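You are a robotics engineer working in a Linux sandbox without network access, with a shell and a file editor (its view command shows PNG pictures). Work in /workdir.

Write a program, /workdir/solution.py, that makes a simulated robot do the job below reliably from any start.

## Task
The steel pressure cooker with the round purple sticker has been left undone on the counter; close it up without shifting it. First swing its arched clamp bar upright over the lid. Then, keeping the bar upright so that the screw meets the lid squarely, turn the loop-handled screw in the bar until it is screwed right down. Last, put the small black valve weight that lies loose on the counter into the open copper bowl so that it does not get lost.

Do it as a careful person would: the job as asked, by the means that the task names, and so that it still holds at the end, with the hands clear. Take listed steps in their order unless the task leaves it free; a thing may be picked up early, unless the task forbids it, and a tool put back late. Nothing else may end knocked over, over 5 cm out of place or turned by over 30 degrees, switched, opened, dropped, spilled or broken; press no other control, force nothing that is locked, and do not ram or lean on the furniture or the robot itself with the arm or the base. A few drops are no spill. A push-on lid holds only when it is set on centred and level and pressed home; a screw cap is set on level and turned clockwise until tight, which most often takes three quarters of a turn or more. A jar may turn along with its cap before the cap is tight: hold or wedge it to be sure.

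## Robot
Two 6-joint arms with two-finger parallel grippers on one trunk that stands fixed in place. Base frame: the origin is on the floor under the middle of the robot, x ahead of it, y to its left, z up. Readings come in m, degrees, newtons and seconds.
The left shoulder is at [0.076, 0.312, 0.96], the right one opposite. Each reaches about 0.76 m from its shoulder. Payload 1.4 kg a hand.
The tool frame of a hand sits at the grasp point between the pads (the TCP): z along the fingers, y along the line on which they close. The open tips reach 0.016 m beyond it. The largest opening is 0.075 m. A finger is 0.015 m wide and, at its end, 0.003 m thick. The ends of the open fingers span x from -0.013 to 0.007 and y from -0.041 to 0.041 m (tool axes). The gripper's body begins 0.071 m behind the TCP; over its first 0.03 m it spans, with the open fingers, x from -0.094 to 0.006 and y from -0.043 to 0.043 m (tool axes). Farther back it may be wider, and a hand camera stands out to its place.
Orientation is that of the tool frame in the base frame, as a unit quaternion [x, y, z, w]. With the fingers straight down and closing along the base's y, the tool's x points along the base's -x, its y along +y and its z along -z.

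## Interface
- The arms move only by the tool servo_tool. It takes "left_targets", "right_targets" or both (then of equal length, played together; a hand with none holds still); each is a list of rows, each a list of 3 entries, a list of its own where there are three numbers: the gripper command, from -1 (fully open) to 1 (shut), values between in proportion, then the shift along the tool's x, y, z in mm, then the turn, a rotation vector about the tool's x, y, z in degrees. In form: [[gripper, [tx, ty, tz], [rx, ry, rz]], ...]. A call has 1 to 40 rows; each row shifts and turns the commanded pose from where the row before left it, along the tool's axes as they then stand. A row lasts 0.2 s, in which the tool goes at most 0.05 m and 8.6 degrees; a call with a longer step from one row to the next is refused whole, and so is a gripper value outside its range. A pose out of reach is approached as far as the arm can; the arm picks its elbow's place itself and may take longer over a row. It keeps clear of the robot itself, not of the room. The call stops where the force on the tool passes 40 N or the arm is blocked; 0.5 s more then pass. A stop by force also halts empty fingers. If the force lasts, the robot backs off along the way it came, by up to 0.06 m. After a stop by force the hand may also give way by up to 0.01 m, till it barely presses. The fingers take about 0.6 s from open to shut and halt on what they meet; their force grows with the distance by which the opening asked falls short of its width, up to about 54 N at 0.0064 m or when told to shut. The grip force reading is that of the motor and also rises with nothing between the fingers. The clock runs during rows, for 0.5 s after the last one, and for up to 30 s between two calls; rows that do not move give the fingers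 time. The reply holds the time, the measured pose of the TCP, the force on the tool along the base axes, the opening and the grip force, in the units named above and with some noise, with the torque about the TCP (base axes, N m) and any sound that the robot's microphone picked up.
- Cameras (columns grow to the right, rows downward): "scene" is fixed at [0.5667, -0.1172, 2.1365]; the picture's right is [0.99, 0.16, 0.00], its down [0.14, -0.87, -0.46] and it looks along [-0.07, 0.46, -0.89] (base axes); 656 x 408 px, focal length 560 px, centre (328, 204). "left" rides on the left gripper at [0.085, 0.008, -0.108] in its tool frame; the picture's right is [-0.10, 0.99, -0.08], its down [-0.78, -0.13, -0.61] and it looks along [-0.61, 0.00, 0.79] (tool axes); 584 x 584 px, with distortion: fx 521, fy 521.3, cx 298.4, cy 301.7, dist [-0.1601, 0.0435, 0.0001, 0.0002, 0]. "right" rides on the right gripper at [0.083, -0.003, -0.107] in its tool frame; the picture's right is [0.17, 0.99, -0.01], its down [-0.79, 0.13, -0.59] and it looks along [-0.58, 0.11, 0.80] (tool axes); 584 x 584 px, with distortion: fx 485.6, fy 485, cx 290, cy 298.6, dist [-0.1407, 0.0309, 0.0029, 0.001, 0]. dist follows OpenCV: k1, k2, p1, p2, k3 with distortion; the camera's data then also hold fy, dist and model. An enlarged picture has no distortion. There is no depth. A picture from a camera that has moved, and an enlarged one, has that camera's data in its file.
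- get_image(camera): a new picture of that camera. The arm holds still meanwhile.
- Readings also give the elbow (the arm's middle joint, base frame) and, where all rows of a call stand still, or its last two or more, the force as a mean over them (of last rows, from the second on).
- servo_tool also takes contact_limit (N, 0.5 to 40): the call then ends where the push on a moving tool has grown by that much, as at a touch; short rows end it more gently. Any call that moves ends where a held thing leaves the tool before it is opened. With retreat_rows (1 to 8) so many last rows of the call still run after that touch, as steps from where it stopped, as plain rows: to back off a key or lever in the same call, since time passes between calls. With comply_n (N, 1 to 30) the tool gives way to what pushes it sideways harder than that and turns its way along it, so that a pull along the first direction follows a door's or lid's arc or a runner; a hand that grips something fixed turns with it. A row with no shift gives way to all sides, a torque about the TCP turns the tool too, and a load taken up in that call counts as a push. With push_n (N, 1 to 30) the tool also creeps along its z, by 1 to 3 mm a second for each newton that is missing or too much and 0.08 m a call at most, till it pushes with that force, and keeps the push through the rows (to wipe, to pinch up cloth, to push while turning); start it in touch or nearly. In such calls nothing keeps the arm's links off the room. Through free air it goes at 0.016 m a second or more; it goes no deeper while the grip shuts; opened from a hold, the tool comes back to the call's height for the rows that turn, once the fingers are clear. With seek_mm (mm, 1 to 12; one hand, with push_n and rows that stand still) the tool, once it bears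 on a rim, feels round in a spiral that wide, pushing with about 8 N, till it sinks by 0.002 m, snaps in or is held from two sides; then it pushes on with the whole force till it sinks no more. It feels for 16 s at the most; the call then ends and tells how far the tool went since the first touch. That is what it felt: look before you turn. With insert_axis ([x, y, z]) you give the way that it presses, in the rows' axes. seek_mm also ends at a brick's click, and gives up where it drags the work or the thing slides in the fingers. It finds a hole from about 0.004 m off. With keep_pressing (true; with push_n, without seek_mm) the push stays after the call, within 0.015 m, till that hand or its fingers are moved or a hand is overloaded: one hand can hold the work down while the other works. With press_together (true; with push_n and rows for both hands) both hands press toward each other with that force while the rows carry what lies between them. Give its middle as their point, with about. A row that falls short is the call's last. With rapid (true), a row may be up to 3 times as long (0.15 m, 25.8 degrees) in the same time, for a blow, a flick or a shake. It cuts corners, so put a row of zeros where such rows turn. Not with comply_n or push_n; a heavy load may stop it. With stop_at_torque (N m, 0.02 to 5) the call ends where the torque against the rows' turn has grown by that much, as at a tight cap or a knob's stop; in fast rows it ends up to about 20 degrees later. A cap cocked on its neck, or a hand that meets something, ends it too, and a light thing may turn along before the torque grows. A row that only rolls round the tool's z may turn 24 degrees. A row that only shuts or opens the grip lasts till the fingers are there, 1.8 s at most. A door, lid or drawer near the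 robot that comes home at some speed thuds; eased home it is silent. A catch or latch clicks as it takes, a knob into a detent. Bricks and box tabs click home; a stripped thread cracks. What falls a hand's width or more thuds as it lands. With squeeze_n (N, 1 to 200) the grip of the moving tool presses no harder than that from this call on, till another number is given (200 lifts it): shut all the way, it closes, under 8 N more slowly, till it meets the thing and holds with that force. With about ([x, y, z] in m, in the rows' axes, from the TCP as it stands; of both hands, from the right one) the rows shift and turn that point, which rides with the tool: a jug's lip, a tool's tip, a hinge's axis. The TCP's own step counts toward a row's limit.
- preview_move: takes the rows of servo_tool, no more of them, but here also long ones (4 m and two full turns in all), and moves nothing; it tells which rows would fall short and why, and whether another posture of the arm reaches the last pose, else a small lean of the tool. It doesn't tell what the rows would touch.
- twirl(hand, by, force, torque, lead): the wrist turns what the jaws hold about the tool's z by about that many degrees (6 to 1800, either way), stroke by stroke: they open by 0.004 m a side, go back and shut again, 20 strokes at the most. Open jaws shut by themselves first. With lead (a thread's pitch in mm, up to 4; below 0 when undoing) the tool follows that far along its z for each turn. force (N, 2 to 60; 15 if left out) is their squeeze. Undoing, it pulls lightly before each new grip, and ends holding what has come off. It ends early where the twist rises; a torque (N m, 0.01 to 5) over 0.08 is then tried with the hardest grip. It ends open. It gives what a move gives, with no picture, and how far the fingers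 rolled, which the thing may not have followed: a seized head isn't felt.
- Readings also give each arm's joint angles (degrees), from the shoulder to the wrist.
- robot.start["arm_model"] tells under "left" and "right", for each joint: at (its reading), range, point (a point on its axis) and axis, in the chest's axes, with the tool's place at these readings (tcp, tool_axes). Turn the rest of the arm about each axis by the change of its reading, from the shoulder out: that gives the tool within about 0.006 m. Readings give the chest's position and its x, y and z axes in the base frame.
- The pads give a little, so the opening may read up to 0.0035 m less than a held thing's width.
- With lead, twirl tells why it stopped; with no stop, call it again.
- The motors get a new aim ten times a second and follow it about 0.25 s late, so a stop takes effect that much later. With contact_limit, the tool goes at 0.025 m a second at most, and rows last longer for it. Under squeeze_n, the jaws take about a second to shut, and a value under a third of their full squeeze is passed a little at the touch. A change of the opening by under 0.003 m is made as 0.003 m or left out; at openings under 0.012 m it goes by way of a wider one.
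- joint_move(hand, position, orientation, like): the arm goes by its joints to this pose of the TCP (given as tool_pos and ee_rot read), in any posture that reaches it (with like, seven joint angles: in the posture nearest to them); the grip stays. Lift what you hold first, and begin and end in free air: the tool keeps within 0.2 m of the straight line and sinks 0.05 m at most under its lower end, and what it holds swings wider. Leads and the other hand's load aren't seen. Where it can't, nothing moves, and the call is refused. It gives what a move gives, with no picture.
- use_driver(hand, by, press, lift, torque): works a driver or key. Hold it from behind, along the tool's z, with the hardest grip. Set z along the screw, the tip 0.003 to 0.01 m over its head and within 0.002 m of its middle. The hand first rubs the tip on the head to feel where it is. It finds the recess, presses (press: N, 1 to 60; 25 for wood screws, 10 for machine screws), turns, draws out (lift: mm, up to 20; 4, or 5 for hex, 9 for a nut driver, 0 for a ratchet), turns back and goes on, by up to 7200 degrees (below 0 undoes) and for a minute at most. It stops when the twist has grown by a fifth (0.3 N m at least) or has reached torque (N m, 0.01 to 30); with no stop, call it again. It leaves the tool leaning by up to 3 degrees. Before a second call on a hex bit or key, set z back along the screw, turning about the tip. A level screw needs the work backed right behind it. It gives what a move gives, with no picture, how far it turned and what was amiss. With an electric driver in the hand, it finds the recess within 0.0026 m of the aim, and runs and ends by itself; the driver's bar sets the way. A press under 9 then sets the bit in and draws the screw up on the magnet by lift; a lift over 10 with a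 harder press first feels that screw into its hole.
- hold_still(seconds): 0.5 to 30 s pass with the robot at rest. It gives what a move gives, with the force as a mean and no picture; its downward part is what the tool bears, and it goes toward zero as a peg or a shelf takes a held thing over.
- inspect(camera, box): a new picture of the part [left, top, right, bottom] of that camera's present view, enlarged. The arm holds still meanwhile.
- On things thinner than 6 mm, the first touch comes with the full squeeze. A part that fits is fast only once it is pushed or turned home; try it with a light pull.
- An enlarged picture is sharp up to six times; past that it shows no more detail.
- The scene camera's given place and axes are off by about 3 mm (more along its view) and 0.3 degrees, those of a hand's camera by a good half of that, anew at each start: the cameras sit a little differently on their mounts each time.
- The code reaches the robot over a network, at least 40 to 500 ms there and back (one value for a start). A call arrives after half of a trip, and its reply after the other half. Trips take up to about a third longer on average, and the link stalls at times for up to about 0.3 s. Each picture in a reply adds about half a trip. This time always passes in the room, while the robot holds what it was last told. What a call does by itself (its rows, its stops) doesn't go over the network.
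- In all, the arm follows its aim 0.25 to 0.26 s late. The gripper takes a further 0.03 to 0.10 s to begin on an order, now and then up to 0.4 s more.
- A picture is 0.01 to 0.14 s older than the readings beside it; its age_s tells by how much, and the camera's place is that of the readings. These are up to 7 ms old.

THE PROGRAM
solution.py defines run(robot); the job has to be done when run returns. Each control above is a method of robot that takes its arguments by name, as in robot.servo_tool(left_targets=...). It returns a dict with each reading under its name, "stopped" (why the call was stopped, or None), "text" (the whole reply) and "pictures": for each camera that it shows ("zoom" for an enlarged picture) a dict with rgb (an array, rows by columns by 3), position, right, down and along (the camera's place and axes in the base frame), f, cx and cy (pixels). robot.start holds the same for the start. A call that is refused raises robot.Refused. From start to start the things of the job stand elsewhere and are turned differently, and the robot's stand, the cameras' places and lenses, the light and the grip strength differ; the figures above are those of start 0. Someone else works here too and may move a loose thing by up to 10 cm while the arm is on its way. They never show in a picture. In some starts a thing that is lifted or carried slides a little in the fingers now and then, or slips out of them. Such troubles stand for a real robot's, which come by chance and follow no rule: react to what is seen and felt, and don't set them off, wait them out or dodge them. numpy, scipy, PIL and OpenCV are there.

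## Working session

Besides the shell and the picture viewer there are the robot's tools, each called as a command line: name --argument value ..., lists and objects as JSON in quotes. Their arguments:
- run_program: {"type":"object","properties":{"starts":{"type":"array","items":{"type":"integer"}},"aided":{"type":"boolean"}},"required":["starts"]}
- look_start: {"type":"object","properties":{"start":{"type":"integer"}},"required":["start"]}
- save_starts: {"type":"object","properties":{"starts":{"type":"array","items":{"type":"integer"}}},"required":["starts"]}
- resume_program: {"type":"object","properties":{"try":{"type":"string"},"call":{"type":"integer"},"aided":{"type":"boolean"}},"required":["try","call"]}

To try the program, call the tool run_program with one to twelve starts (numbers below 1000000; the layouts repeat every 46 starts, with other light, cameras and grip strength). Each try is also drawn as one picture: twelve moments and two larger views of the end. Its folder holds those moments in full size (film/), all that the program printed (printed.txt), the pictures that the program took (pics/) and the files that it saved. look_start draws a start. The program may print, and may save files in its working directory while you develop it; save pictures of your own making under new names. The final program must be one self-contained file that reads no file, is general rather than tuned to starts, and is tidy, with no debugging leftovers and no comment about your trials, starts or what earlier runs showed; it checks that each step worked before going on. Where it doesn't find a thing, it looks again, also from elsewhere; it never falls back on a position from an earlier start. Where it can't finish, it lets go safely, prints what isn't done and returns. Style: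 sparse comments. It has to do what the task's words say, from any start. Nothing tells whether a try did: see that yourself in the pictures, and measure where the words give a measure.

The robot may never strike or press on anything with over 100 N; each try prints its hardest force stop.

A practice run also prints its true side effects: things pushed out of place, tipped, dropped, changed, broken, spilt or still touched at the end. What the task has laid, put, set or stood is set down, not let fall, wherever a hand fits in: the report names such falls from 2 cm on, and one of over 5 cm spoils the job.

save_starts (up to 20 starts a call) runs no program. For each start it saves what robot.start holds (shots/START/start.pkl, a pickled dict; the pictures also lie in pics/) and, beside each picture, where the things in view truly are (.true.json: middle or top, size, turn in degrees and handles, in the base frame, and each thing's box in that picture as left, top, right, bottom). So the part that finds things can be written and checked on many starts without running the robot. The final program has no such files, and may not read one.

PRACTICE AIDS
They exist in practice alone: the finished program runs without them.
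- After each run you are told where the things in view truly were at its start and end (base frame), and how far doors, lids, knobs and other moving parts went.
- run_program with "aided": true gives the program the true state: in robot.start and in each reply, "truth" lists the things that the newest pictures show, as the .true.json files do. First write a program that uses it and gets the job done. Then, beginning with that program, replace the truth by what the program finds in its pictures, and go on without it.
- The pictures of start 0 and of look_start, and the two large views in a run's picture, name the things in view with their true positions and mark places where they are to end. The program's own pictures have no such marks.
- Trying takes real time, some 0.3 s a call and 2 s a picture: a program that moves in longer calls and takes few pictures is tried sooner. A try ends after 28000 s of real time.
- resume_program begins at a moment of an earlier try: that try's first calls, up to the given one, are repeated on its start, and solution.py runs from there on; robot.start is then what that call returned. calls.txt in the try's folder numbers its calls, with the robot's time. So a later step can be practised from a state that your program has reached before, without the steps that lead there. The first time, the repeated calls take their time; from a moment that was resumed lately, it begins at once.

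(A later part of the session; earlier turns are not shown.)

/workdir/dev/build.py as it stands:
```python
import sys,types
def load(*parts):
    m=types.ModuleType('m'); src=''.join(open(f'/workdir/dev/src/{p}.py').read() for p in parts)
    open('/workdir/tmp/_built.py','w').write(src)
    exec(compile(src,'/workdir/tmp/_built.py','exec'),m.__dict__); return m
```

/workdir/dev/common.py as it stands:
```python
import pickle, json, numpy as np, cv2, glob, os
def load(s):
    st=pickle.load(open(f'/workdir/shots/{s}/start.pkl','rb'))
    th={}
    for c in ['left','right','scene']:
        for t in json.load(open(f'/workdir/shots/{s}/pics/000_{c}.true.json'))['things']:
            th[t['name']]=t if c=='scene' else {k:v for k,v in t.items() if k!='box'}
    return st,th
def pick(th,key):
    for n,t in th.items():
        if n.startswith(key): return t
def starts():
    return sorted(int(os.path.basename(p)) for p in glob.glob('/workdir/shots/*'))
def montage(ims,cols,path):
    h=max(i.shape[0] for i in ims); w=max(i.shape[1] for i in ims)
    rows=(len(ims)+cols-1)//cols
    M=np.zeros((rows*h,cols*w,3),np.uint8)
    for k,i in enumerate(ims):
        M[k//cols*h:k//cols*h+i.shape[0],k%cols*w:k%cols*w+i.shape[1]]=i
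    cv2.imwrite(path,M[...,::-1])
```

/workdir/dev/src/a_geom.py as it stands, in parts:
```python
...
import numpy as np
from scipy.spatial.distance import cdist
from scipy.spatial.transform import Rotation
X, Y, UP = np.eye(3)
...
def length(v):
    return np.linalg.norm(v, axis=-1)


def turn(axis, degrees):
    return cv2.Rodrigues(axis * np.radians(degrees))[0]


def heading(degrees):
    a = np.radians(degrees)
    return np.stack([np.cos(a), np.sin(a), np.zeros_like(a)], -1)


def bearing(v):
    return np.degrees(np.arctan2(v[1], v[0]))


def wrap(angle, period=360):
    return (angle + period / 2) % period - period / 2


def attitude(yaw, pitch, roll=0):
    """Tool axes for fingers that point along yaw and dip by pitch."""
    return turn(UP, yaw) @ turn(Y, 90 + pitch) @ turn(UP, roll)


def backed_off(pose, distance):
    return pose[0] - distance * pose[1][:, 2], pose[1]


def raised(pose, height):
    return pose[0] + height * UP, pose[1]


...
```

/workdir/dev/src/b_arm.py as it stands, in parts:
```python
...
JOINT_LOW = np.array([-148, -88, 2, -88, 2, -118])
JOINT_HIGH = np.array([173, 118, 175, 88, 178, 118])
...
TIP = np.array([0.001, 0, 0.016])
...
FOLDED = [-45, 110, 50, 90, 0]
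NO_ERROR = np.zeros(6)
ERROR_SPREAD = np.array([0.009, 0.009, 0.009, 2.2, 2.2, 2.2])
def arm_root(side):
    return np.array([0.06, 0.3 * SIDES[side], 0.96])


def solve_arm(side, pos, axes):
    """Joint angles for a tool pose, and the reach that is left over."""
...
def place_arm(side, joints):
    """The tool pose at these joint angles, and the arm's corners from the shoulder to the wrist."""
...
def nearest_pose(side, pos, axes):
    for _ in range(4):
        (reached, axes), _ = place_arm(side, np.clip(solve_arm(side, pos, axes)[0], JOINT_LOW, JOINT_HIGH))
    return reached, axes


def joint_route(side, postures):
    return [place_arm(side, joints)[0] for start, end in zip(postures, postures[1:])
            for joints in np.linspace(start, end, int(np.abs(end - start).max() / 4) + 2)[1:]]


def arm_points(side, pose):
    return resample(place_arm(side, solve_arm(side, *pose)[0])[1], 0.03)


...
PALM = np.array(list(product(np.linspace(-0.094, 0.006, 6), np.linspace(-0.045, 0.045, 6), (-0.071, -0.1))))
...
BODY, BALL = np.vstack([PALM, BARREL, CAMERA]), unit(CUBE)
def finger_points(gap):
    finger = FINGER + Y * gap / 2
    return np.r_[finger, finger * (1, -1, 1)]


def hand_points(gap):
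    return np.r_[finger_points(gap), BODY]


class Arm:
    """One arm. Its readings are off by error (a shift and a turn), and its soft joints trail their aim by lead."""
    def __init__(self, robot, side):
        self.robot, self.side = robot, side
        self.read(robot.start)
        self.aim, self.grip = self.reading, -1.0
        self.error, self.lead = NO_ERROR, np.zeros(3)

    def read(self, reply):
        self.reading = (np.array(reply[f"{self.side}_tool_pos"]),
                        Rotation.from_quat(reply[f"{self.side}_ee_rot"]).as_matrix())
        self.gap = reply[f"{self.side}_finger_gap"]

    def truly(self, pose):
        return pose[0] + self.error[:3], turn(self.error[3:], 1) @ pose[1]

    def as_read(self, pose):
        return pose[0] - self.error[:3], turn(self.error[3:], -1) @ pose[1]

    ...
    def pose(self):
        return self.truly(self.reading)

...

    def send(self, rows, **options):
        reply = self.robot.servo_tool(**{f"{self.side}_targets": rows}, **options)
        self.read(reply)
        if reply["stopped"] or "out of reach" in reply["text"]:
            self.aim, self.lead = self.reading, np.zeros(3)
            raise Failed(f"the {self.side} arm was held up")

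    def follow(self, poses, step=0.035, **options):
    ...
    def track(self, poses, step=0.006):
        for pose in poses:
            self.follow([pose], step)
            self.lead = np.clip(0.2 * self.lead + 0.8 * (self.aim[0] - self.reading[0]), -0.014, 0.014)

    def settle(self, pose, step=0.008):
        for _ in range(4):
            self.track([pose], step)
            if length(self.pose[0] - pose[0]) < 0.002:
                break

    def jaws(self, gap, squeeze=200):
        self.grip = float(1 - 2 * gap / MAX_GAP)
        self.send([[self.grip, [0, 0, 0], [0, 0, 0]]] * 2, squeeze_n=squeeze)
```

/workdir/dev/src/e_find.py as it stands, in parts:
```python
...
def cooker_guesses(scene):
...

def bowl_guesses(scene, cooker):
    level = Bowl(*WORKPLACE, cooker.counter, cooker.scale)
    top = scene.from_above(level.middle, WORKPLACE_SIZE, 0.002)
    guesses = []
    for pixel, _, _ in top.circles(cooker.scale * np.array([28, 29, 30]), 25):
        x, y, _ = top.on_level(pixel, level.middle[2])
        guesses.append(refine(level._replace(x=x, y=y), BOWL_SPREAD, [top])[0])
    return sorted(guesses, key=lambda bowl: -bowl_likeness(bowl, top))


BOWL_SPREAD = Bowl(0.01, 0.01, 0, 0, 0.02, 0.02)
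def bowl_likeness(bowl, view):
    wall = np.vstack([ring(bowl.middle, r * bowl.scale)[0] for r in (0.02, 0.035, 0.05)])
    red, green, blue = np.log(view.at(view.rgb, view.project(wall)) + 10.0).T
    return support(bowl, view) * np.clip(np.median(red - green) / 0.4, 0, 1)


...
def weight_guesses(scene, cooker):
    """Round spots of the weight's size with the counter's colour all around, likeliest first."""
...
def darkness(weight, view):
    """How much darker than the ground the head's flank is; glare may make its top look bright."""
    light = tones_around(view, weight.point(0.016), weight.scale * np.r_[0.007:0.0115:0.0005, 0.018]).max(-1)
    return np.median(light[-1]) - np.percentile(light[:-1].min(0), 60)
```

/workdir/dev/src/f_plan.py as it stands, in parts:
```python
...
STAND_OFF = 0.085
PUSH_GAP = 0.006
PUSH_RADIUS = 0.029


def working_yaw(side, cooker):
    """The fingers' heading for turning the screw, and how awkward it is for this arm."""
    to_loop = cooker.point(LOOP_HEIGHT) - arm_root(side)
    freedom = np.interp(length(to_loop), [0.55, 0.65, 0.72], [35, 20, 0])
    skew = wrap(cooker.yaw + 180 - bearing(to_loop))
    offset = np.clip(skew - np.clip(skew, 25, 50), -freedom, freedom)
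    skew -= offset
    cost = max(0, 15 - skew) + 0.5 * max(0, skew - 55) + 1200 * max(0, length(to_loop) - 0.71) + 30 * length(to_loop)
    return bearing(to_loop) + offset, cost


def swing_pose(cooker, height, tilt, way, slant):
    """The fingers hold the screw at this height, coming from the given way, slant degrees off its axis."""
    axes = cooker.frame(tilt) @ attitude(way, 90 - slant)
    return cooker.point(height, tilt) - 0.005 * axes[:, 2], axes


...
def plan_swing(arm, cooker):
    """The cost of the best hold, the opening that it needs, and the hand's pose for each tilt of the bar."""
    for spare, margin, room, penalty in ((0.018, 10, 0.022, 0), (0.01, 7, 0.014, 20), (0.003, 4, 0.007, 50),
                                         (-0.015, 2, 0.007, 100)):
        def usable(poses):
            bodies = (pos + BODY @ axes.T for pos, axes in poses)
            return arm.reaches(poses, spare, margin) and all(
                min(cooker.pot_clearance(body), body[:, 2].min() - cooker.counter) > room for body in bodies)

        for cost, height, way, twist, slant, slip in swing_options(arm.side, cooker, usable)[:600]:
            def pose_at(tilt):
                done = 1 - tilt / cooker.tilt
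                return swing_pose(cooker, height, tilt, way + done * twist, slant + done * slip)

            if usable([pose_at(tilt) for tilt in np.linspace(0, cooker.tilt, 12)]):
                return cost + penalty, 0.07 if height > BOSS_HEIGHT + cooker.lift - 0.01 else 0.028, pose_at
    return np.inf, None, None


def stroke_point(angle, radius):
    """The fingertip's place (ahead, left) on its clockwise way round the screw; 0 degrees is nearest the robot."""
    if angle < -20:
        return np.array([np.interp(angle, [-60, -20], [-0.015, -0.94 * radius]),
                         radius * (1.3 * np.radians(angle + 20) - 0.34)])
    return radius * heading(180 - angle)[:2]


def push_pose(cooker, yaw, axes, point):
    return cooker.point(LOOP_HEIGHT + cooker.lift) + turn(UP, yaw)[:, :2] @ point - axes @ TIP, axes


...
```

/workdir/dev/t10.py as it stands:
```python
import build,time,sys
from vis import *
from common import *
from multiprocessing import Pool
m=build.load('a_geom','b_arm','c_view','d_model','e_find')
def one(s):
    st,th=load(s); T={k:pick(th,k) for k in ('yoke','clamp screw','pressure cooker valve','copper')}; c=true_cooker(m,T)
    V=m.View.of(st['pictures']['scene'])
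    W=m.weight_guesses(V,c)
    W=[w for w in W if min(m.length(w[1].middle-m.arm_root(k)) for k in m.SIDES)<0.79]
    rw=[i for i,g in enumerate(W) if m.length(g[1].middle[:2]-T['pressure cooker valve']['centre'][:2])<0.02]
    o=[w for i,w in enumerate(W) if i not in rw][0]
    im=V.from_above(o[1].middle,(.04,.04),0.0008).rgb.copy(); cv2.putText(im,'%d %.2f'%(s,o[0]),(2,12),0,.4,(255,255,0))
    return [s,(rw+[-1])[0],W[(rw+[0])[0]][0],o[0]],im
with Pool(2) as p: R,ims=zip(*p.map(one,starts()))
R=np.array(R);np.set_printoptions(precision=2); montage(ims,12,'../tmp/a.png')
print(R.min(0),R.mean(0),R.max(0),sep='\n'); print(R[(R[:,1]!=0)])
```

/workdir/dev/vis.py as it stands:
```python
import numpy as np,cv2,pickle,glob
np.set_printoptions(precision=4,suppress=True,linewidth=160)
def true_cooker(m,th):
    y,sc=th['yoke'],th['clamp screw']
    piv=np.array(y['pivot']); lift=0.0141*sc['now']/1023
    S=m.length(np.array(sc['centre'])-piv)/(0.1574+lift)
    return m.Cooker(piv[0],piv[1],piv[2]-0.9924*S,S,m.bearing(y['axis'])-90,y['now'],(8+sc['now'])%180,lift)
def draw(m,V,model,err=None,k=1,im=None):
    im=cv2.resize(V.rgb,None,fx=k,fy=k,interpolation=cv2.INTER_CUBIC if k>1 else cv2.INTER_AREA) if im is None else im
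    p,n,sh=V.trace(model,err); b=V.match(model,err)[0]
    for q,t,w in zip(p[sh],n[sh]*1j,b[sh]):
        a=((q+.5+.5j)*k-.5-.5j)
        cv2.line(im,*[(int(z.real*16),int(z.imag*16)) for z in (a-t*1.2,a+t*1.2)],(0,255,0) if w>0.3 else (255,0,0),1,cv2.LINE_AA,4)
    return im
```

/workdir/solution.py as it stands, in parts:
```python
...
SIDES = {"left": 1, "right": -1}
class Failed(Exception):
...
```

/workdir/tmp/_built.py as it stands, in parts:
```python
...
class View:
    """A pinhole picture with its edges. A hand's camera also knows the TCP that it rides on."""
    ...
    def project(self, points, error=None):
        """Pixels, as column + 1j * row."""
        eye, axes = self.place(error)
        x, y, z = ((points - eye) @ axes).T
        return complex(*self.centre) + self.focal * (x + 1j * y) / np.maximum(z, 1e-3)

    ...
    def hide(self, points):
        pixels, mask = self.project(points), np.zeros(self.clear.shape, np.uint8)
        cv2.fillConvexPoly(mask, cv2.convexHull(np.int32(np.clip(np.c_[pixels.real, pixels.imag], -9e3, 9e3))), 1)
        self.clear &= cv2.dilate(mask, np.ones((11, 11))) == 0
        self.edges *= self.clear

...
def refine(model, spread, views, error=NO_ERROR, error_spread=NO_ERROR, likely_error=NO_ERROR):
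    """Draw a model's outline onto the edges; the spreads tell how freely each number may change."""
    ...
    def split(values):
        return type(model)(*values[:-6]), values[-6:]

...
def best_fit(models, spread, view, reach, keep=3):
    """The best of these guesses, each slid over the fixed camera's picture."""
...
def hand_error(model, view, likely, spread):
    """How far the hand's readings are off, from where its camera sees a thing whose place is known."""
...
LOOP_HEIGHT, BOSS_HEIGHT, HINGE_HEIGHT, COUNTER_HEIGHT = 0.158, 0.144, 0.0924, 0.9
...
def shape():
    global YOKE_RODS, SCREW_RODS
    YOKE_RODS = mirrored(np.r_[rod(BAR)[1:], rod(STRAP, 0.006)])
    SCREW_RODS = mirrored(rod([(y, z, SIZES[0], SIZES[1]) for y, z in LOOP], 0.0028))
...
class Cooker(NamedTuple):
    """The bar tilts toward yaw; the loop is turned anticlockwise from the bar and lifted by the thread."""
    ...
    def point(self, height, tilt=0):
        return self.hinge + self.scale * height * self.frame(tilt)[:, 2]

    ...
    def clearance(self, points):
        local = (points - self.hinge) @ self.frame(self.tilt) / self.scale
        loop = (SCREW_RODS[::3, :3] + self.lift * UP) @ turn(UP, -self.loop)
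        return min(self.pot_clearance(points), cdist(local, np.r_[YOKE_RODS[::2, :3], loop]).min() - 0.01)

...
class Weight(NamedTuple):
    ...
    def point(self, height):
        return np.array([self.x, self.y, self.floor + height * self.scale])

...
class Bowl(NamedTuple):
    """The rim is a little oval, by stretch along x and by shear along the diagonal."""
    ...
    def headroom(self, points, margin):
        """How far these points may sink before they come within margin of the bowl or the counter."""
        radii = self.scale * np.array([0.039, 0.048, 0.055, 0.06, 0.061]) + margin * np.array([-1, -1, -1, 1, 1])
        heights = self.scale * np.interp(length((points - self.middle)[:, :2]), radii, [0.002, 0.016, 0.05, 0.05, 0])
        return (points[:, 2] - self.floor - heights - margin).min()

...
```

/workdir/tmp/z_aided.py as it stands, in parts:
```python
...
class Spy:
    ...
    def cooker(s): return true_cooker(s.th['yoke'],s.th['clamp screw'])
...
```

View /workdir/tmp/a.png

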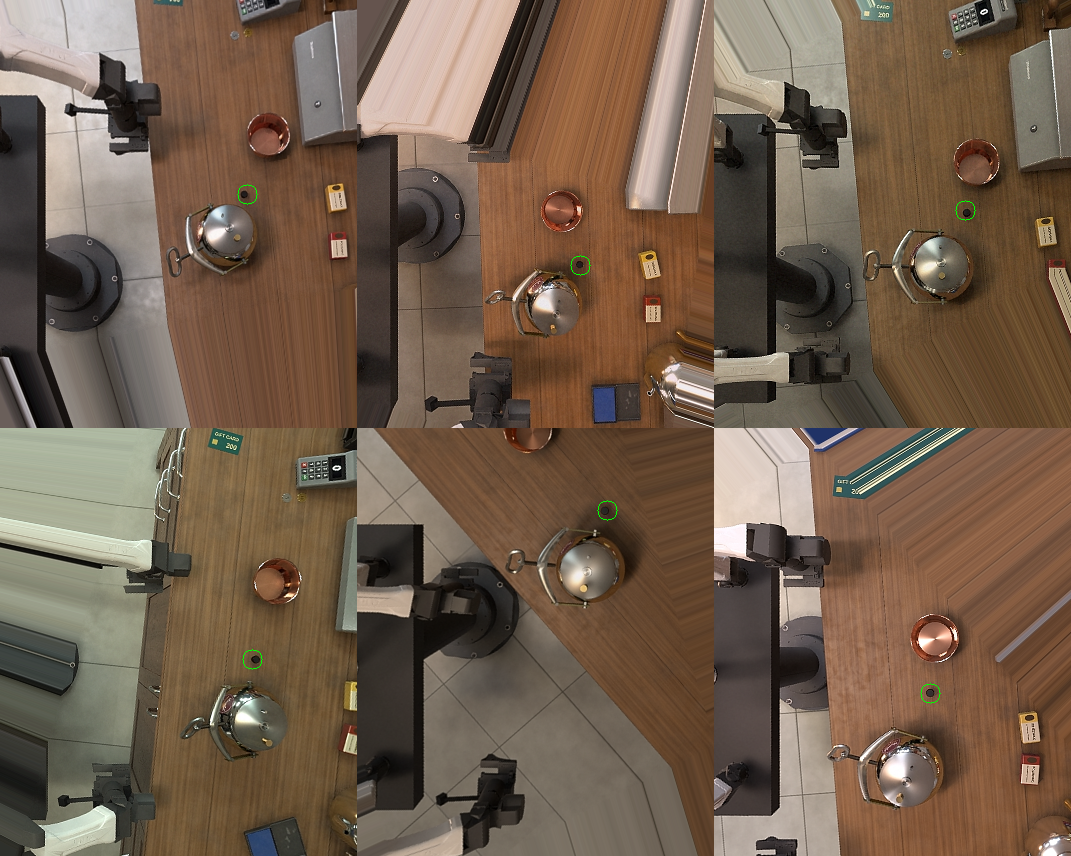

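```bash
cd /workdir/dev; python3 - <<'E'
s=open('src/f_plan.py').read()
a=s.index('def working_yaw'); b=s.index('def swing_pose')
s=s[:a]+s[b:]
s=s[:s.index('def push_pose')]+'''def shortfall(value, wanted, tolerated):
    return (max(0, wanted - value) / tolerated)**2


def cheapest(cost, *ranges):
    """The lowest cost on a grid, polished by a local search, and where it lies."""
    steps = np.diag([values[1] - values[0] for values in ranges]) / 2
    results = [minimize(lambda x: cost(*x), start, method="Nelder-Mead",
                        options=dict(initial_simplex=np.r_[[start], start + steps], maxfev=200))
               for start in sorted(product(*ranges), key=lambda x: cost(*x))[:3]]
    best = min(results, key=lambda result: result.fun)
    return best.fun, best.x


def push_pose(cooker, axes, point):
    ahead = turn(UP, bearing(axes @ WEDGE[:, 2]))
    return cooker.point(LOOP_HEIGHT + cooker.lift) + ahead[:, :2] @ point - axes @ TIP, axes


def plan_push(arm, cooker):
    """Tool axes whose pushes on the loop press the bar against its stop, with their cost."""
    points = [stroke_point(angle, PUSH_RADIUS * cooker.scale) for angle in (140, 90, -70)]
    upright = cooker._replace(tilt=0)

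    def axes_for(skew, pitch, roll):
        return attitude(cooker.yaw + 180 - skew, pitch, roll) @ WEDGE.T

    def cost(skew, pitch, roll):
        poses = [push_pose(cooker, axes_for(skew, pitch, roll), point) for point in points]
        room = min(upright.clearance(pos - cooker.lift * UP + BODY @ axes.T) for pos, axes in poses)
        return (max(arm.strain(pose) for pose in poses) + shortfall(room, 0.02, 0.005)
                + ((skew - 38) / 15)**2 + ((pitch - 8) / 12)**2 + ((roll + 60) / 20)**2)

    value, best = cheapest(cost, range(-30, 51, 20), (-12, 0, 12), (-60, -80))
    return value, axes_for(*best)


HOLD = np.array([0, 0, 0.006])
PICK_GAP, RELEASE_GAP = 0.044, 0.032


def crowding(cooker, side, pose, gap):
    return shortfall(min(cooker.clearance(pose[0] + hand_points(gap)[::2] @ pose[1].T),
                         cooker.clearance(arm_points(side, pose)) - 0.035), 0.028, 0.004)


def plan_release(arm, bowl, cooker):
    """The pose that holds the weight lowest in the bowl, with its cost."""
    points = np.r_[hand_points(RELEASE_GAP) - HOLD, BALL * 0.009]
    straight = bearing(bowl.middle - arm_root(arm.side))

    def pose_for(yaw, pitch, roll, offset):
        axes, spot = attitude(straight + yaw, pitch, roll), bowl.middle + offset * bowl.scale * heading(straight)
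        return spot - bowl.headroom(spot + points @ axes.T, 0.002) * UP - axes @ HOLD, axes

    def cost(yaw, pitch, roll, offset):
        pos, axes = pose = pose_for(yaw, pitch, roll, offset)
        fall = (pos + axes @ HOLD)[2] - bowl.floor - 0.013
        return (arm.strain(pose) + crowding(cooker, arm.side, pose, RELEASE_GAP) + (fall / 0.006)**2
                + (offset / 0.024)**6 + (roll / 20)**2 + (yaw / 40)**2 + ((pitch - 60) / 40)**2)

    value, best = cheapest(cost, (0, -25, 25), range(10, 71, 6), (0, -35, 35), (-0.025, 0))
    return value, pose_for(*best)


def plan_pick(arm, weight, bowl, cooker, release):
    """The pose that pinches the weight, as level and as like the pose of release as may be, with its cost."""
    fingers, body = finger_points(0.03) - HOLD, BODY - HOLD
    straight = bearing(weight.middle - arm_root(arm.side))

    def pose_for(yaw, pitch, roll):
        axes = attitude(straight + yaw, pitch, roll)
        low = min(bowl.headroom(weight.middle + fingers @ axes.T, 0), bowl.headroom(weight.middle + body @ axes.T, 0.007))
        return weight.middle - min(low, 0) * UP - axes @ HOLD, axes

    def cost(yaw, pitch, roll):
        pos, axes = pose = pose_for(yaw, pitch, roll)
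        high = (pos + axes @ HOLD - weight.middle)[2]
        return (arm.strain(pose) + arm.strain(hover(pose))
                + max(crowding(cooker, arm.side, p, PICK_GAP) for p in (pose, hover(pose)))
                + (high / 0.003)**2 + (axes[2, 1] / 0.25)**2 + (yaw / 40)**2 + length(axes[2] - release[1][2])**2)

    value, best = cheapest(cost, (0, -15, 15, -40, 40), range(20, 71, 10), range(-75, 76, 15))
    return value, pose_for(*best)


def hover(pose, part=1.0):
    return raised(backed_off(pose, 0.04 * part), 0.035 * part)


'''
s=s.replace("PUSH_RADIUS = 0.029","PUSH_RADIUS = 0.029\nWEDGE = turn(Y, 15)")
open('src/f_plan.py','w').write(s)
s=open('src/b_arm.py').read()
s=s.replace('''    def send(''','''    def strain(self, pose):
        """A cost that grows as the pose nears the end of the arm's reach or of a joint's range."""
        joints, left_over = solve_arm(self.side, *self.as_read(pose))
        margin = np.minimum(joints - JOINT_LOW, JOINT_HIGH - joints).min()
        return shortfall(left_over, 0.025, 0.012) + shortfall(left_over, 0.005, 0.002) + shortfall(margin, 10, 2)

    def send(''')
open('src/b_arm.py','w').write(s)
s=open('src/f_plan.py').read()
a=s.index('def shortfall'); b=s.index('def push_pose')
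open('src/a_geom.py','a').write(s[a:b]); open('src/f_plan.py','w').write(s[:a]+s[b:])
E
sed -i 's/^from scipy.spatial.distance/from scipy.optimize import minimize\nfrom scipy.spatial.distance/' src/a_geom.py
cat > t_plan.py <<'E'
import build,time,types,sys
from vis import *
from common import *
from multiprocessing import Pool
m=build.load('a_geom','b_arm','c_view','d_model','e_find','f_plan')
def pr(a): return 'p%d s%d'%(-np.degrees(np.arcsin(a[2,2])),np.degrees(np.arcsin(a[2,1])))
def one(s):
    st,th=load(s); T={k:pick(th,k) for k in ('yoke','clamp screw','pressure cooker valve','copper')}; c=true_cooker(m,T); t=time.time()
    arms=[m.Arm(types.SimpleNamespace(start=st),k) for k in m.SIDES]
    (cost,R),A=min([(m.plan_push(a,c),a) for a in arms],key=lambda p:p[0][0]); u=c._replace(tilt=0,lift=0,loop=8)
    sp=lambda a,p:m.solve_arm(a.side,*p)[1]*1000
    txt='%d %s k%d %s sp%d'%(s,A.side[0],m.wrap(c.yaw+180-m.bearing(R@m.WEDGE[:,2])),pr(R@m.WEDGE),sp(A,m.push_pose(c,R,m.stroke_point(140,.029))))
    w=m.Weight(*T['pressure cooker valve']['centre'][:2],c.counter,c.scale); b=m.Bowl(*T['copper']['centre'][:2],c.counter,c.scale); O=[]
    for a in arms:
        k,rel=m.plan_release(a,b,u); k2,pk=m.plan_pick(a,w,b,u,rel)
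        O.append((k+k2,' |%s %.0f fall%.0f %s sp%d'%(a.side[0],k,((rel[0]+rel[1]@m.HOLD)[2]-c.counter-0.014)*1000,pr(rel[1]),sp(a,rel))+' |%.0f %s sp%d hi%d room%d'%(k2,pr(pk[1]),sp(a,pk),1000*(pk[0]+pk[1]@m.HOLD-w.middle)[2],28-4*m.crowding(u,a.side,pk,.044)**.5)))
    return txt+min(O)[1] if min(O)[0]>38 or cost>6 else ''
with Pool(2) as p: print('\n'.join(filter(None,p.map(one,range(46)))))
E
time OMP_NUM_THREADS=1 OPENBLAS_NUM_THREADS=1 python3 t_plan.py
```

```text
2 l k38 p8 s-59 sp47 |l 33 fall31 p26 s0 sp6 |13 p33 s-29 sp6 hi6 room25
4 l k8 p-7 s-57 sp9 |l 20 fall23 p30 s0 sp4 |0 p39 s0 sp102 hi0 room28
7 l k37 p8 s-59 sp24 |l 40 fall34 p25 s0 sp3 |0 p39 s0 sp119 hi0 room28
13 l k1 p-12 s-54 sp5 |l 29 fall29 p27 s0 sp4 |0 p39 s0 sp36 hi0 room28
16 r k34 p4 s-58 sp25 |l 84 fall50 p18 s18 sp2 |0 p39 s0 sp129 hi0 room28
17 l k31 p3 s-59 sp20 |l 40 fall33 p25 s0 sp2 |1 p39 s0 sp15 hi0 room27
19 l k31 p-6 s-57 sp12 |l 34 fall32 p26 s0 sp4 |17 p27 s-42 sp8 hi7 room27
20 l k38 p8 s-59 sp130 |l 39 fall33 p25 s-3 sp4 |1 p39 s-7 sp134 hi0 room25
23 r k14 p-4 s-58 sp17 |l 40 fall35 p24 s1 sp3 |20 p22 s52 sp12 hi8 room27
24 l k13 p-7 s-57 sp15 |l 39 fall34 p25 s0 sp4 |0 p39 s0 sp58 hi0 room28
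32 l k-6 p-2 s-59 sp3 |l 51 fall36 p24 s0 sp1 |0 p39 s0 sp75 hi0 room28
38 l k4 p-10 s-56 sp11 |l 25 fall27 p27 s0 sp4 |0 p39 s0 sp174 hi0 room28
39 r k1 p1 s-60 sp23 |l 39 fall34 p24 s0 sp5 |0 p39 s0 sp46 hi0 room28
44 l k-19 p-13 s-66 sp5 |l 40 fall35 p25 s0 sp4 |0 p39 s0 sp83 hi0 room28
45 l k30 p-1 s-58 sp20 |l 81 fall48 p19 s16 sp2 |0 p39 s0 sp85 hi0 room28
real	2m36.732s
user	4m9.733s
sys	0m0.312s
```

```bash
cd /workdir/dev
cat > src/g_job.py <<'E'
# ---------------------------------------------------------------- the job

COOKER_SPREAD = Cooker(0.01, 0.01, 0, 0, 4, 4, 10, 0.0005)
WEIGHT_SPREAD = Weight(0.005, 0.005, 0, 0)
UPRIGHT = 11
SHUT = 4


class Job:
    def __init__(self, robot):
        self.robot = robot
        self.arms = [Arm(robot, side) for side in SIDES]
        self.scene = View.of(robot.start["pictures"]["scene"])
        self.cooker = self.bowl = self.busy = None

    # ---- looking

    def overview(self):
        self.scene = View.of(self.robot.get_image(camera="scene")["pictures"]["scene"])
        return self.scene

    def zoom(self, middle, radius):
        pixel = self.scene.project(middle)
        half = radius * self.scene.focal / ((middle - self.scene.eye) @ self.scene.axes[:, 2])
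        centre = np.clip([pixel.real, pixel.imag], half, np.subtract(self.scene.clear.shape[::-1], half))
        box = [int(edge) for edge in np.r_[centre - half, centre + half]]
        return View.of(self.robot.inspect(camera="scene", box=box)["pictures"]["zoom"])

    def hand_view(self, arm):
        pos, axes = arm.reading
        view = View.of(self.robot.get_image(camera=arm.side)["pictures"][arm.side], pos)
        for part in np.split(finger_points(arm.gap), 2) + [PALM[::2]]:
            view.hide(pos + part @ axes.T)
        return view

    def align(self, arm, model, least=0.3):
        """Learn the hand's error from its view of a known thing; tells whether it saw the thing there."""
        view = self.hand_view(arm)
        error = hand_error(model, view, arm.error, arm.doubt * ERROR_SPREAD)
        if support(model, view, error) < least:
            return None
        arm.error, arm.doubt = error, 0.4
        return view

    def find_cooker(self):
        for guess in cooker_guesses(self.overview())[:3]:
            view = self.zoom(guess.point(0.06, guess.tilt), 0.16)
            spread = COOKER_SPREAD._replace(scale=0.03, lift=0.003)
            cooker = best_fit([guess._replace(scale=guess.scale + more) for more in np.arange(-0.03, 0.031, 0.01)],
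                              spread, view, 12)
            cooker = best_fit([posed(cooker, view)._replace(lift=lift) for lift in np.arange(0, 0.016, 0.002)],
                              spread, view, 0)
            if support(cooker, view) > 0.42:
                self.cooker = cooker
                return
        raise Failed("the cooker is not in sight")

    def watch(self, arm=None):
        """Bring the cooker's state up to date, and with it the error of the hand that is near it."""
        view = self.zoom(self.cooker.point(0.08, self.cooker.tilt), 0.145)
        cooker = posed(self.cooker, view)
        if support(cooker, view) < 0.27:
            raise Failed("the cooker is not where it was")
        self.cooker = cooker
        if arm:
            close = self.align(arm, cooker, 0.25)
            if close is None:
                raise Failed("the hand's camera does not see the screw")
            views, spread = [view, close], COOKER_SPREAD._replace(lift=0.002)
            fits = [refine(cooker._replace(lift=cooker.lift + turns * THREAD_PITCH), spread, views,
                           arm.error, arm.doubt * ERROR_SPREAD, arm.error) for turns in (0, -0.5, 0.5, -1, 1)]
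            self.cooker, arm.error = max(fits, key=lambda fit: sum(support(fit[0], v, fit[1]) for v in views))

    def find_bowl(self):
        for guess in bowl_guesses(self.overview(), self.cooker)[:3]:
            view = self.zoom(guess.middle, 0.12)
            bowl = best_fit([guess], BOWL_SPREAD, view, 10)
            if bowl_likeness(bowl, view) > 0.35:
                self.bowl = bowl
                return view
        raise Failed("the bowl is not in sight")

    def find_weight(self):
        for likeness, guess in weight_guesses(self.overview(), self.cooker)[:8]:
            if min(length(guess.middle - arm_root(side)) for side in SIDES) < 0.8 and likeness > 0.2:
                view = self.zoom(guess.middle, 0.09)
                weight = best_fit([guess], WEIGHT_SPREAD, view, 8)
                if darkness(weight, view) > 0.4 and support(weight, view) > 0.35:
                    return weight
        raise Failed("the weight is not in sight")

    # ---- moving

    def room(self, arm, pose):
        hand = pose[0] + hand_points(arm.gap)[::3] @ pose[1].T
        return min(self.cooker.clearance(hand), self.cooker.clearance(arm_points(arm.side, pose)) - 0.035,
                   self.bowl.headroom(hand, 0) if self.bowl else hand[:, 2].min() - self.cooker.counter)

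    def travel(self, arm, pose):
        """Go by the joints, along the roomiest of a few routes."""
        if self.busy not in (None, arm):
            self.fold(self.busy)
        ends = arm.aim, arm.as_read(pose)
        first, last, *over = (solve_arm(arm.side, *nearest_pose(arm.side, *raised(end, height)))[0]
                              for height in (0, 0.09) for end in ends)
        folded = [np.r_[joints[0], FOLDED] for joints in (first, last)]
        routes = [[arm.truly(p) for p in joint_route(arm.side, [first, *out, *middle, *back, last])]
                  for out, middle, back in product(([], over[:1]), ([], folded[:1], folded), ([], over[1:]))]
        self.busy, arm.lead, arm.doubt = arm, np.zeros(3), 1.0
        arm.follow(min(routes, key=lambda route: sum(1 + shortfall(self.room(arm, p), 0.06, 0.012)**2 for p in route)))

    def fold(self, arm):
        swing = solve_arm(arm.side, *arm.aim)[0][0]
        self.travel(arm, arm.truly(place_arm(arm.side, np.r_[swing, FOLDED])[0]))
        self.busy = None

    def raise_arms(self):
        for arm in self.arms:
            joints = solve_arm(arm.side, *arm.aim)[0]
            arm.follow(joint_route(arm.side, [joints, joints - [0, 20, 0, 0, 0, 0], np.r_[joints[0], FOLDED]]))

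    # ---- the bar

    def swing_bar(self):
        planned = self.cooker
        (_, opening, pose_at), arm = min(((plan_swing(arm, planned), arm) for arm in self.arms), key=lambda p: p[0][0])
        if pose_at is None:
            raise Failed("the bar is out of reach")
        arm.jaws(opening)
        self.travel(arm, backed_off(pose_at(planned, planned.tilt), STAND_OFF))
        self.watch(arm)
        if length(self.cooker.middle - planned.middle) > 0.015:
            raise Failed("the cooker has been moved")
        for distance in (STAND_OFF, 0.055, 0.028, 0):
            arm.settle(backed_off(pose_at(self.cooker, self.cooker.tilt), distance))
            if 0 < distance < STAND_OFF:
                self.align(arm, self.cooker)
        try:
            arm.jaws(0, squeeze=5)
            for goal in (9, 2, 0, -1):
                if arm.gap < 0.004:
                    raise Failed("the screw is not between the fingers")
                if self.cooker.tilt < 1.5:
                    break
                tilts = np.linspace(self.cooker.tilt, goal, max(2, int((self.cooker.tilt - goal) / 6) + 2))
                slipped = arm.pose[0] - pose_at(self.cooker, tilts[0])[0] if goal < 9 else 0
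                arm.track([(pos + slipped, axes) for pos, axes in (pose_at(self.cooker, tilt) for tilt in tilts[1:])])
                self.cooker = self.cooker._replace(tilt=goal)
                self.watch()
        finally:
            arm.jaws(opening)
            arm.track([backed_off(arm.pose, distance) for distance in (0.01, 0.03, 0.06, 0.09)], 0.01)

    # ---- the screw

    def turn_screw(self):
        (_, axes), arm = min(((plan_push(arm, self.cooker), arm) for arm in self.arms), key=lambda p: p[0][0])
        arm.jaws(PUSH_GAP)
        self.travel(arm, push_pose(self.cooker, axes, (-0.095, 0)))
        self.watch(arm)
        axes = plan_push(arm, self.cooker)[1]
        for _ in range(12):
            arm.settle(push_pose(self.cooker, axes, (-0.065, 0)), 0.015)
            self.watch(arm)
            if self.cooker.tilt > UPRIGHT:
                raise Failed("the bar has fallen back")
            if self.cooker.unscrewed < SHUT:
                return
            self.stroke(arm, axes)
        raise Failed("the screw does not go down")

    def stroke(self, arm, axes):
        """Push one end of the loop round by up to half a turn; the last degrees go in small steps, by sight."""
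        radius = PUSH_RADIUS * self.cooker.scale

        def move(points, step=0.006):
            arm.track([push_pose(self.cooker, axes, point) for point in points], step)

        def push(start, end, turned):
            move([stroke_point(a, radius) for a in np.linspace(start, end, int((end - start) / 20) + 2)[1:]])
            self.cooker = self.cooker._replace(loop=self.cooker.loop - turned,
                                               lift=self.cooker.lift - turned * THREAD_PITCH / 360)

        loop_end = (bearing(axes @ WEDGE[:, 2]) + 90 - self.cooker.yaw - self.cooker.loop + 58) % 180 - 58
        tip = loop_end - np.interp(loop_end, [-20, 30, 70], [38, 45, 32])
        entry = stroke_point(tip, radius)
        move([(-0.065, entry[1]), (-0.05, entry[1]), entry], 0.012)
        shut_at = loop_end + self.cooker.unscrewed
        end = np.clip(shut_at - 30, tip, STROKE_END)
        try:
            push(tip, end, max(0, end + 5 - loop_end))
            while shut_at < STROKE_END + 30 and end < STROKE_END:
                self.watch(arm)
                if self.cooker.unscrewed < SHUT / 2:
                    break
                step = np.clip(0.7 * self.cooker.unscrewed, 4, 30)
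                push(end, end + step, step)
                end += step
        finally:
            arm.lead = np.zeros(3)
            clear = stroke_point(end - 25, radius + 0.003)
            move([clear, (-0.065, clear[1])], 0.01)

    def close_cooker(self):
        self.find_cooker()
        self.find_bowl()
        if self.cooker.tilt > UPRIGHT:
            self.swing_bar()
            self.watch()
        if self.cooker.tilt > UPRIGHT:
            raise Failed("the bar does not stay upright")
        self.turn_screw()

    # ---- the weight

    def pick(self, arm, weight, pose):
        arm.jaws(PICK_GAP)
        self.travel(arm, hover(pose, 1.3))
        for part in (0.7, 0.3, 0):
            if self.align(arm, weight) is None and part > 0.5:
                raise Failed("the weight is not where it was")
            arm.settle(hover(pose, part))
        arm.jaws(0, squeeze=20)
        arm.follow([hover(pose, 0.3), raised(hover(pose), 0.03)], 0.012)
        if arm.gap < 0.01:
            raise Failed("the weight is not between the fingers")

    def place(self, arm):
        pose = plan_release(arm, self.bowl, self.cooker)[1]
        above = self.bowl.middle[2] + 0.045 - pose[0][2]
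        self.travel(arm, raised(backed_off(pose, 0.03), above))
        if self.align(arm, self.bowl) is None:
            raise Failed("the bowl is not where it was")
        pose = plan_release(arm, self.bowl, self.cooker)[1]
        above = self.bowl.middle[2] + 0.03 - pose[0][2]
        arm.settle(raised(pose, above))
        arm.track([raised(pose, part * above) for part in (0.6, 0.3)])
        arm.settle(pose)
        arm.jaws(RELEASE_GAP)
        arm.track([raised(pose, 0.01), raised(pose, above)], 0.008)

    def stow_weight(self):
        if self.busy:
            self.fold(self.busy)
        self.find_bowl()
        weight = self.find_weight()
        plans = []
        for arm in self.arms:
            release_cost, release = plan_release(arm, self.bowl, self.cooker)
            pick_cost, pose = plan_pick(arm, weight, self.bowl, self.cooker, release)
            plans.append((release_cost + pick_cost, arm, pose))
        _, arm, pose = min(plans, key=lambda plan: plan[0])
        self.pick(arm, weight, pose)
        self.place(arm)
        self.fold(arm)
        self.find_bowl()


def run(robot):
    job = Job(robot)
    job.raise_arms()
    for step in (job.close_cooker, job.stow_weight):
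        for _ in range(2):
            try:
                step()
                break
            except Failed as trouble:
                print("FAILED", trouble)
                if job.busy:
                    job.fold(job.busy)
E
python3 - <<'E'
s=open('src/f_plan.py').read()
s=s.replace('''            def pose_at(tilt):
                done = 1 - tilt / cooker.tilt
                return swing_pose(cooker,''','''            def pose_at(seen, tilt):
                done = 1 - tilt / cooker.tilt
                return swing_pose(seen,''').replace("[pose_at(tilt) for","[pose_at(cooker, tilt) for").replace("PUSH_RADIUS = 0.029\n","PUSH_RADIUS = 0.029\nSTROKE_END = 140\n").replace("in (140, 90, -70)","in (STROKE_END, 90, -70)")
open('src/f_plan.py','w').write(s)
s=open('src/b_arm.py').read()
s=s.replace("self.error, self.lead = NO_ERROR, np.zeros(3)","self.error, self.doubt, self.lead = NO_ERROR, 1.0, np.zeros(3)")
open('src/b_arm.py','w').write(s)
s=open('src/e_find.py').read()
s=s.replace('''def bowl_guesses''','''def posed(cooker, view):
    """The cooker as it stands in this picture, searched for near its last known place."""
    cooker = best_fit([cooker._replace(tilt=tilt, yaw=cooker.yaw + more)
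                       for tilt in (cooker.tilt, 0, 3, 6, 9, 12, 16, 22, 30, 40, 50, 60, 70) for more in (-6, -3, 0, 3, 6)],
                      COOKER_SPREAD, view, 20)
    return best_fit([cooker._replace(loop=cooker.loop + more) for more in range(-90, 90, 5)], COOKER_SPREAD, view, 0, 4)


def bowl_guesses''')
open('src/e_find.py','w').write(s)
E
cat > src/z_spy.py <<'E'


import pickle, time as _time, sys as _sys
LOG=open('log.txt','w')
def log(*a): print(*a,file=LOG,flush=True)
def r1(v,k=1000): return np.round(np.array(v)*k).astype(int).tolist()
class Spy:
    def __init__(s,robot):
        s.r=robot; s.start=robot.start; s.Refused=robot.Refused; s.th={}; s.pics=[]; s.n=0; s.stack=[]; s.job=None; s.t=0; s.note(robot.start); s.c0=s.cooker()
    def note(s,r):
        for t in r.get('truth',[]):
            for k in ('yoke','clamp screw','pressure cooker valve','copper weighing'):
                if t['name'].startswith(k): s.th[k.replace(' weighing','')]=t
        s.t=r.get('time',s.t)
        if 'left_tool_pos' in r: s.reading={k:v for k,v in r.items() if k.endswith(('tool_pos','ee_rot','gap'))}
        for k,p in r.get('pictures',{}).items():
            j=s.job
            s.pics.append(dict(tag='/'.join(s.stack),n=s.n,name=k,cam=p,truth=dict(s.th),reading=s.reading,cooker=j and j.cooker and tuple(j.cooker),bowl=j and j.bowl and tuple(j.bowl),arms=j and {a.side:(a.error,a.doubt,a.gap) for a in j.arms}))
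    def __getattr__(s,n):
        def f(**kw):
            r=getattr(s.r,n)(**kw); s.n+=1; s.note(r)
            if r.get('stopped') or 'out of reach' in r['text']: t=r['stopped'] or r['text'][r['text'].index('out of reach'):][:200]; print('STOP',s.n,s.stack,t[:130]); log('STOP',t)
            return r
        return f
    def cooker(s):
        if 'yoke' not in s.th or 'clamp screw' not in s.th: return None
        y,sc=s.th['yoke'],s.th['clamp screw']; piv=np.array(y['pivot']); lift=0.0141*sc['now']/1023; S=length(np.array(sc['centre'])-piv)/(0.1574+lift)
        return Cooker(piv[0],piv[1],piv[2]-0.9924*S,S,bearing(y['axis'])-90,y['now'],8+sc['now'],lift)
    def txt(s):
        c=s.cooker()
        return '%.0f/%.0f/%.0fmm/%.0f'%(c.tilt,c.loop-8,length(c.hinge-s.c0.hinge)*1000,wrap(c.yaw-s.c0.yaw)) if c else ''
def _wrap(name):
    old=getattr(Job,name)
    def f(self,*a,**k):
        S=self.robot; S.job=self; S.stack.append(name); out='EXC'
        try: out=old(self,*a,**k); return out
        except Failed as e: out='FAILED '+str(e); raise
        finally:
            S.stack.pop(); c=self.cooker; arm=a[0] if a and isinstance(a[0],Arm) else None; t=''
            if name in('watch','find_cooker') and c: t='seen %.1f/%.0f(lift%+.0f) S%.3f true %s'%(c.tilt,c.unscrewed,360*c.lift/THREAD_PITCH-c.unscrewed,c.scale,S.txt())
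            if name in('watch','align') and arm: t+=' err %s %s gap %.1f'%(r1(arm.error[:3]),r1(arm.error[3:],10),arm.gap*1000)
            if name in('watch','align','find_cooker','find_bowl','find_weight'): t+=' sup %.2f'%LAST[0]
            if name=='align': S.pics[-1].update(model=(type(a[1]).__name__,tuple(a[1])),result=arm.error); t+=' '+type(a[1]).__name__+(' UNSEEN' if out is None else '')
            if name=='find_weight' and isinstance(out,Weight): t+=' %s true %s'%(r1(out.middle),S.th.get('pressure cooker valve',{}).get('centre'))
            if name in('travel','pick','place'): t+=' %s %s gap %.1f'%(arm.side,r1(solve_arm(arm.side,*arm.reading)[0],1),arm.gap*1000)
            if name=='stroke': t+=' skew %.0f'%wrap(c.yaw+180-bearing(a[1]@WEDGE[:,2]))
            log(' '*len(S.stack)+name,S.n,t,out if isinstance(out,str) else '')
            if name=='watch' and S.stack[-1:] in(['turn_screw'],['close_cooker']): print(S.txt() or '%.0f/%.0f'%(c.tilt,c.unscrewed),end=' ')
    setattr(Job,name,f)
for _n in list(vars(Job)):
    if not _n.startswith('_') and _n not in('room','zoom','overview','hand_view') and callable(getattr(Job,_n)): _wrap(_n)
LAST=[0]; _support=support
def support(*a): LAST[0]=_support(*a); return LAST[0]
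_track=Arm.track; TRACK=[]
def _tr(self,poses,*a,**k):
    for p in poses: _track(self,[p],*a,**k); TRACK.append((self.robot.n,'/'.join(self.robot.stack),p,self.pose,self.lead,self.gap))
Arm.track=_tr
_run=run
def run(robot):
    S=Spy(robot)
    try: _run(S)
    finally:
        pickle.dump(S.pics,open('data.pkl','wb')); pickle.dump(TRACK,open('track.pkl','wb')); print('END',S.txt(),'cpu %.0f'%_time.process_time())
E
cat > mk.sh <<'E'
#!/bin/bash
cd /workdir/dev; cat src/{a_geom,b_arm,c_view,d_model,e_find,f_plan,g_job}.py > ../solution.py
[ "$1" = final ] || cat src/z_spy.py >> ../solution.py
python3 -m py_compile ../solution.py && wc -l ../solution.py
E
chmod +x mk.sh; ./mk.sh
```

```text
1152 ../solution.py
```

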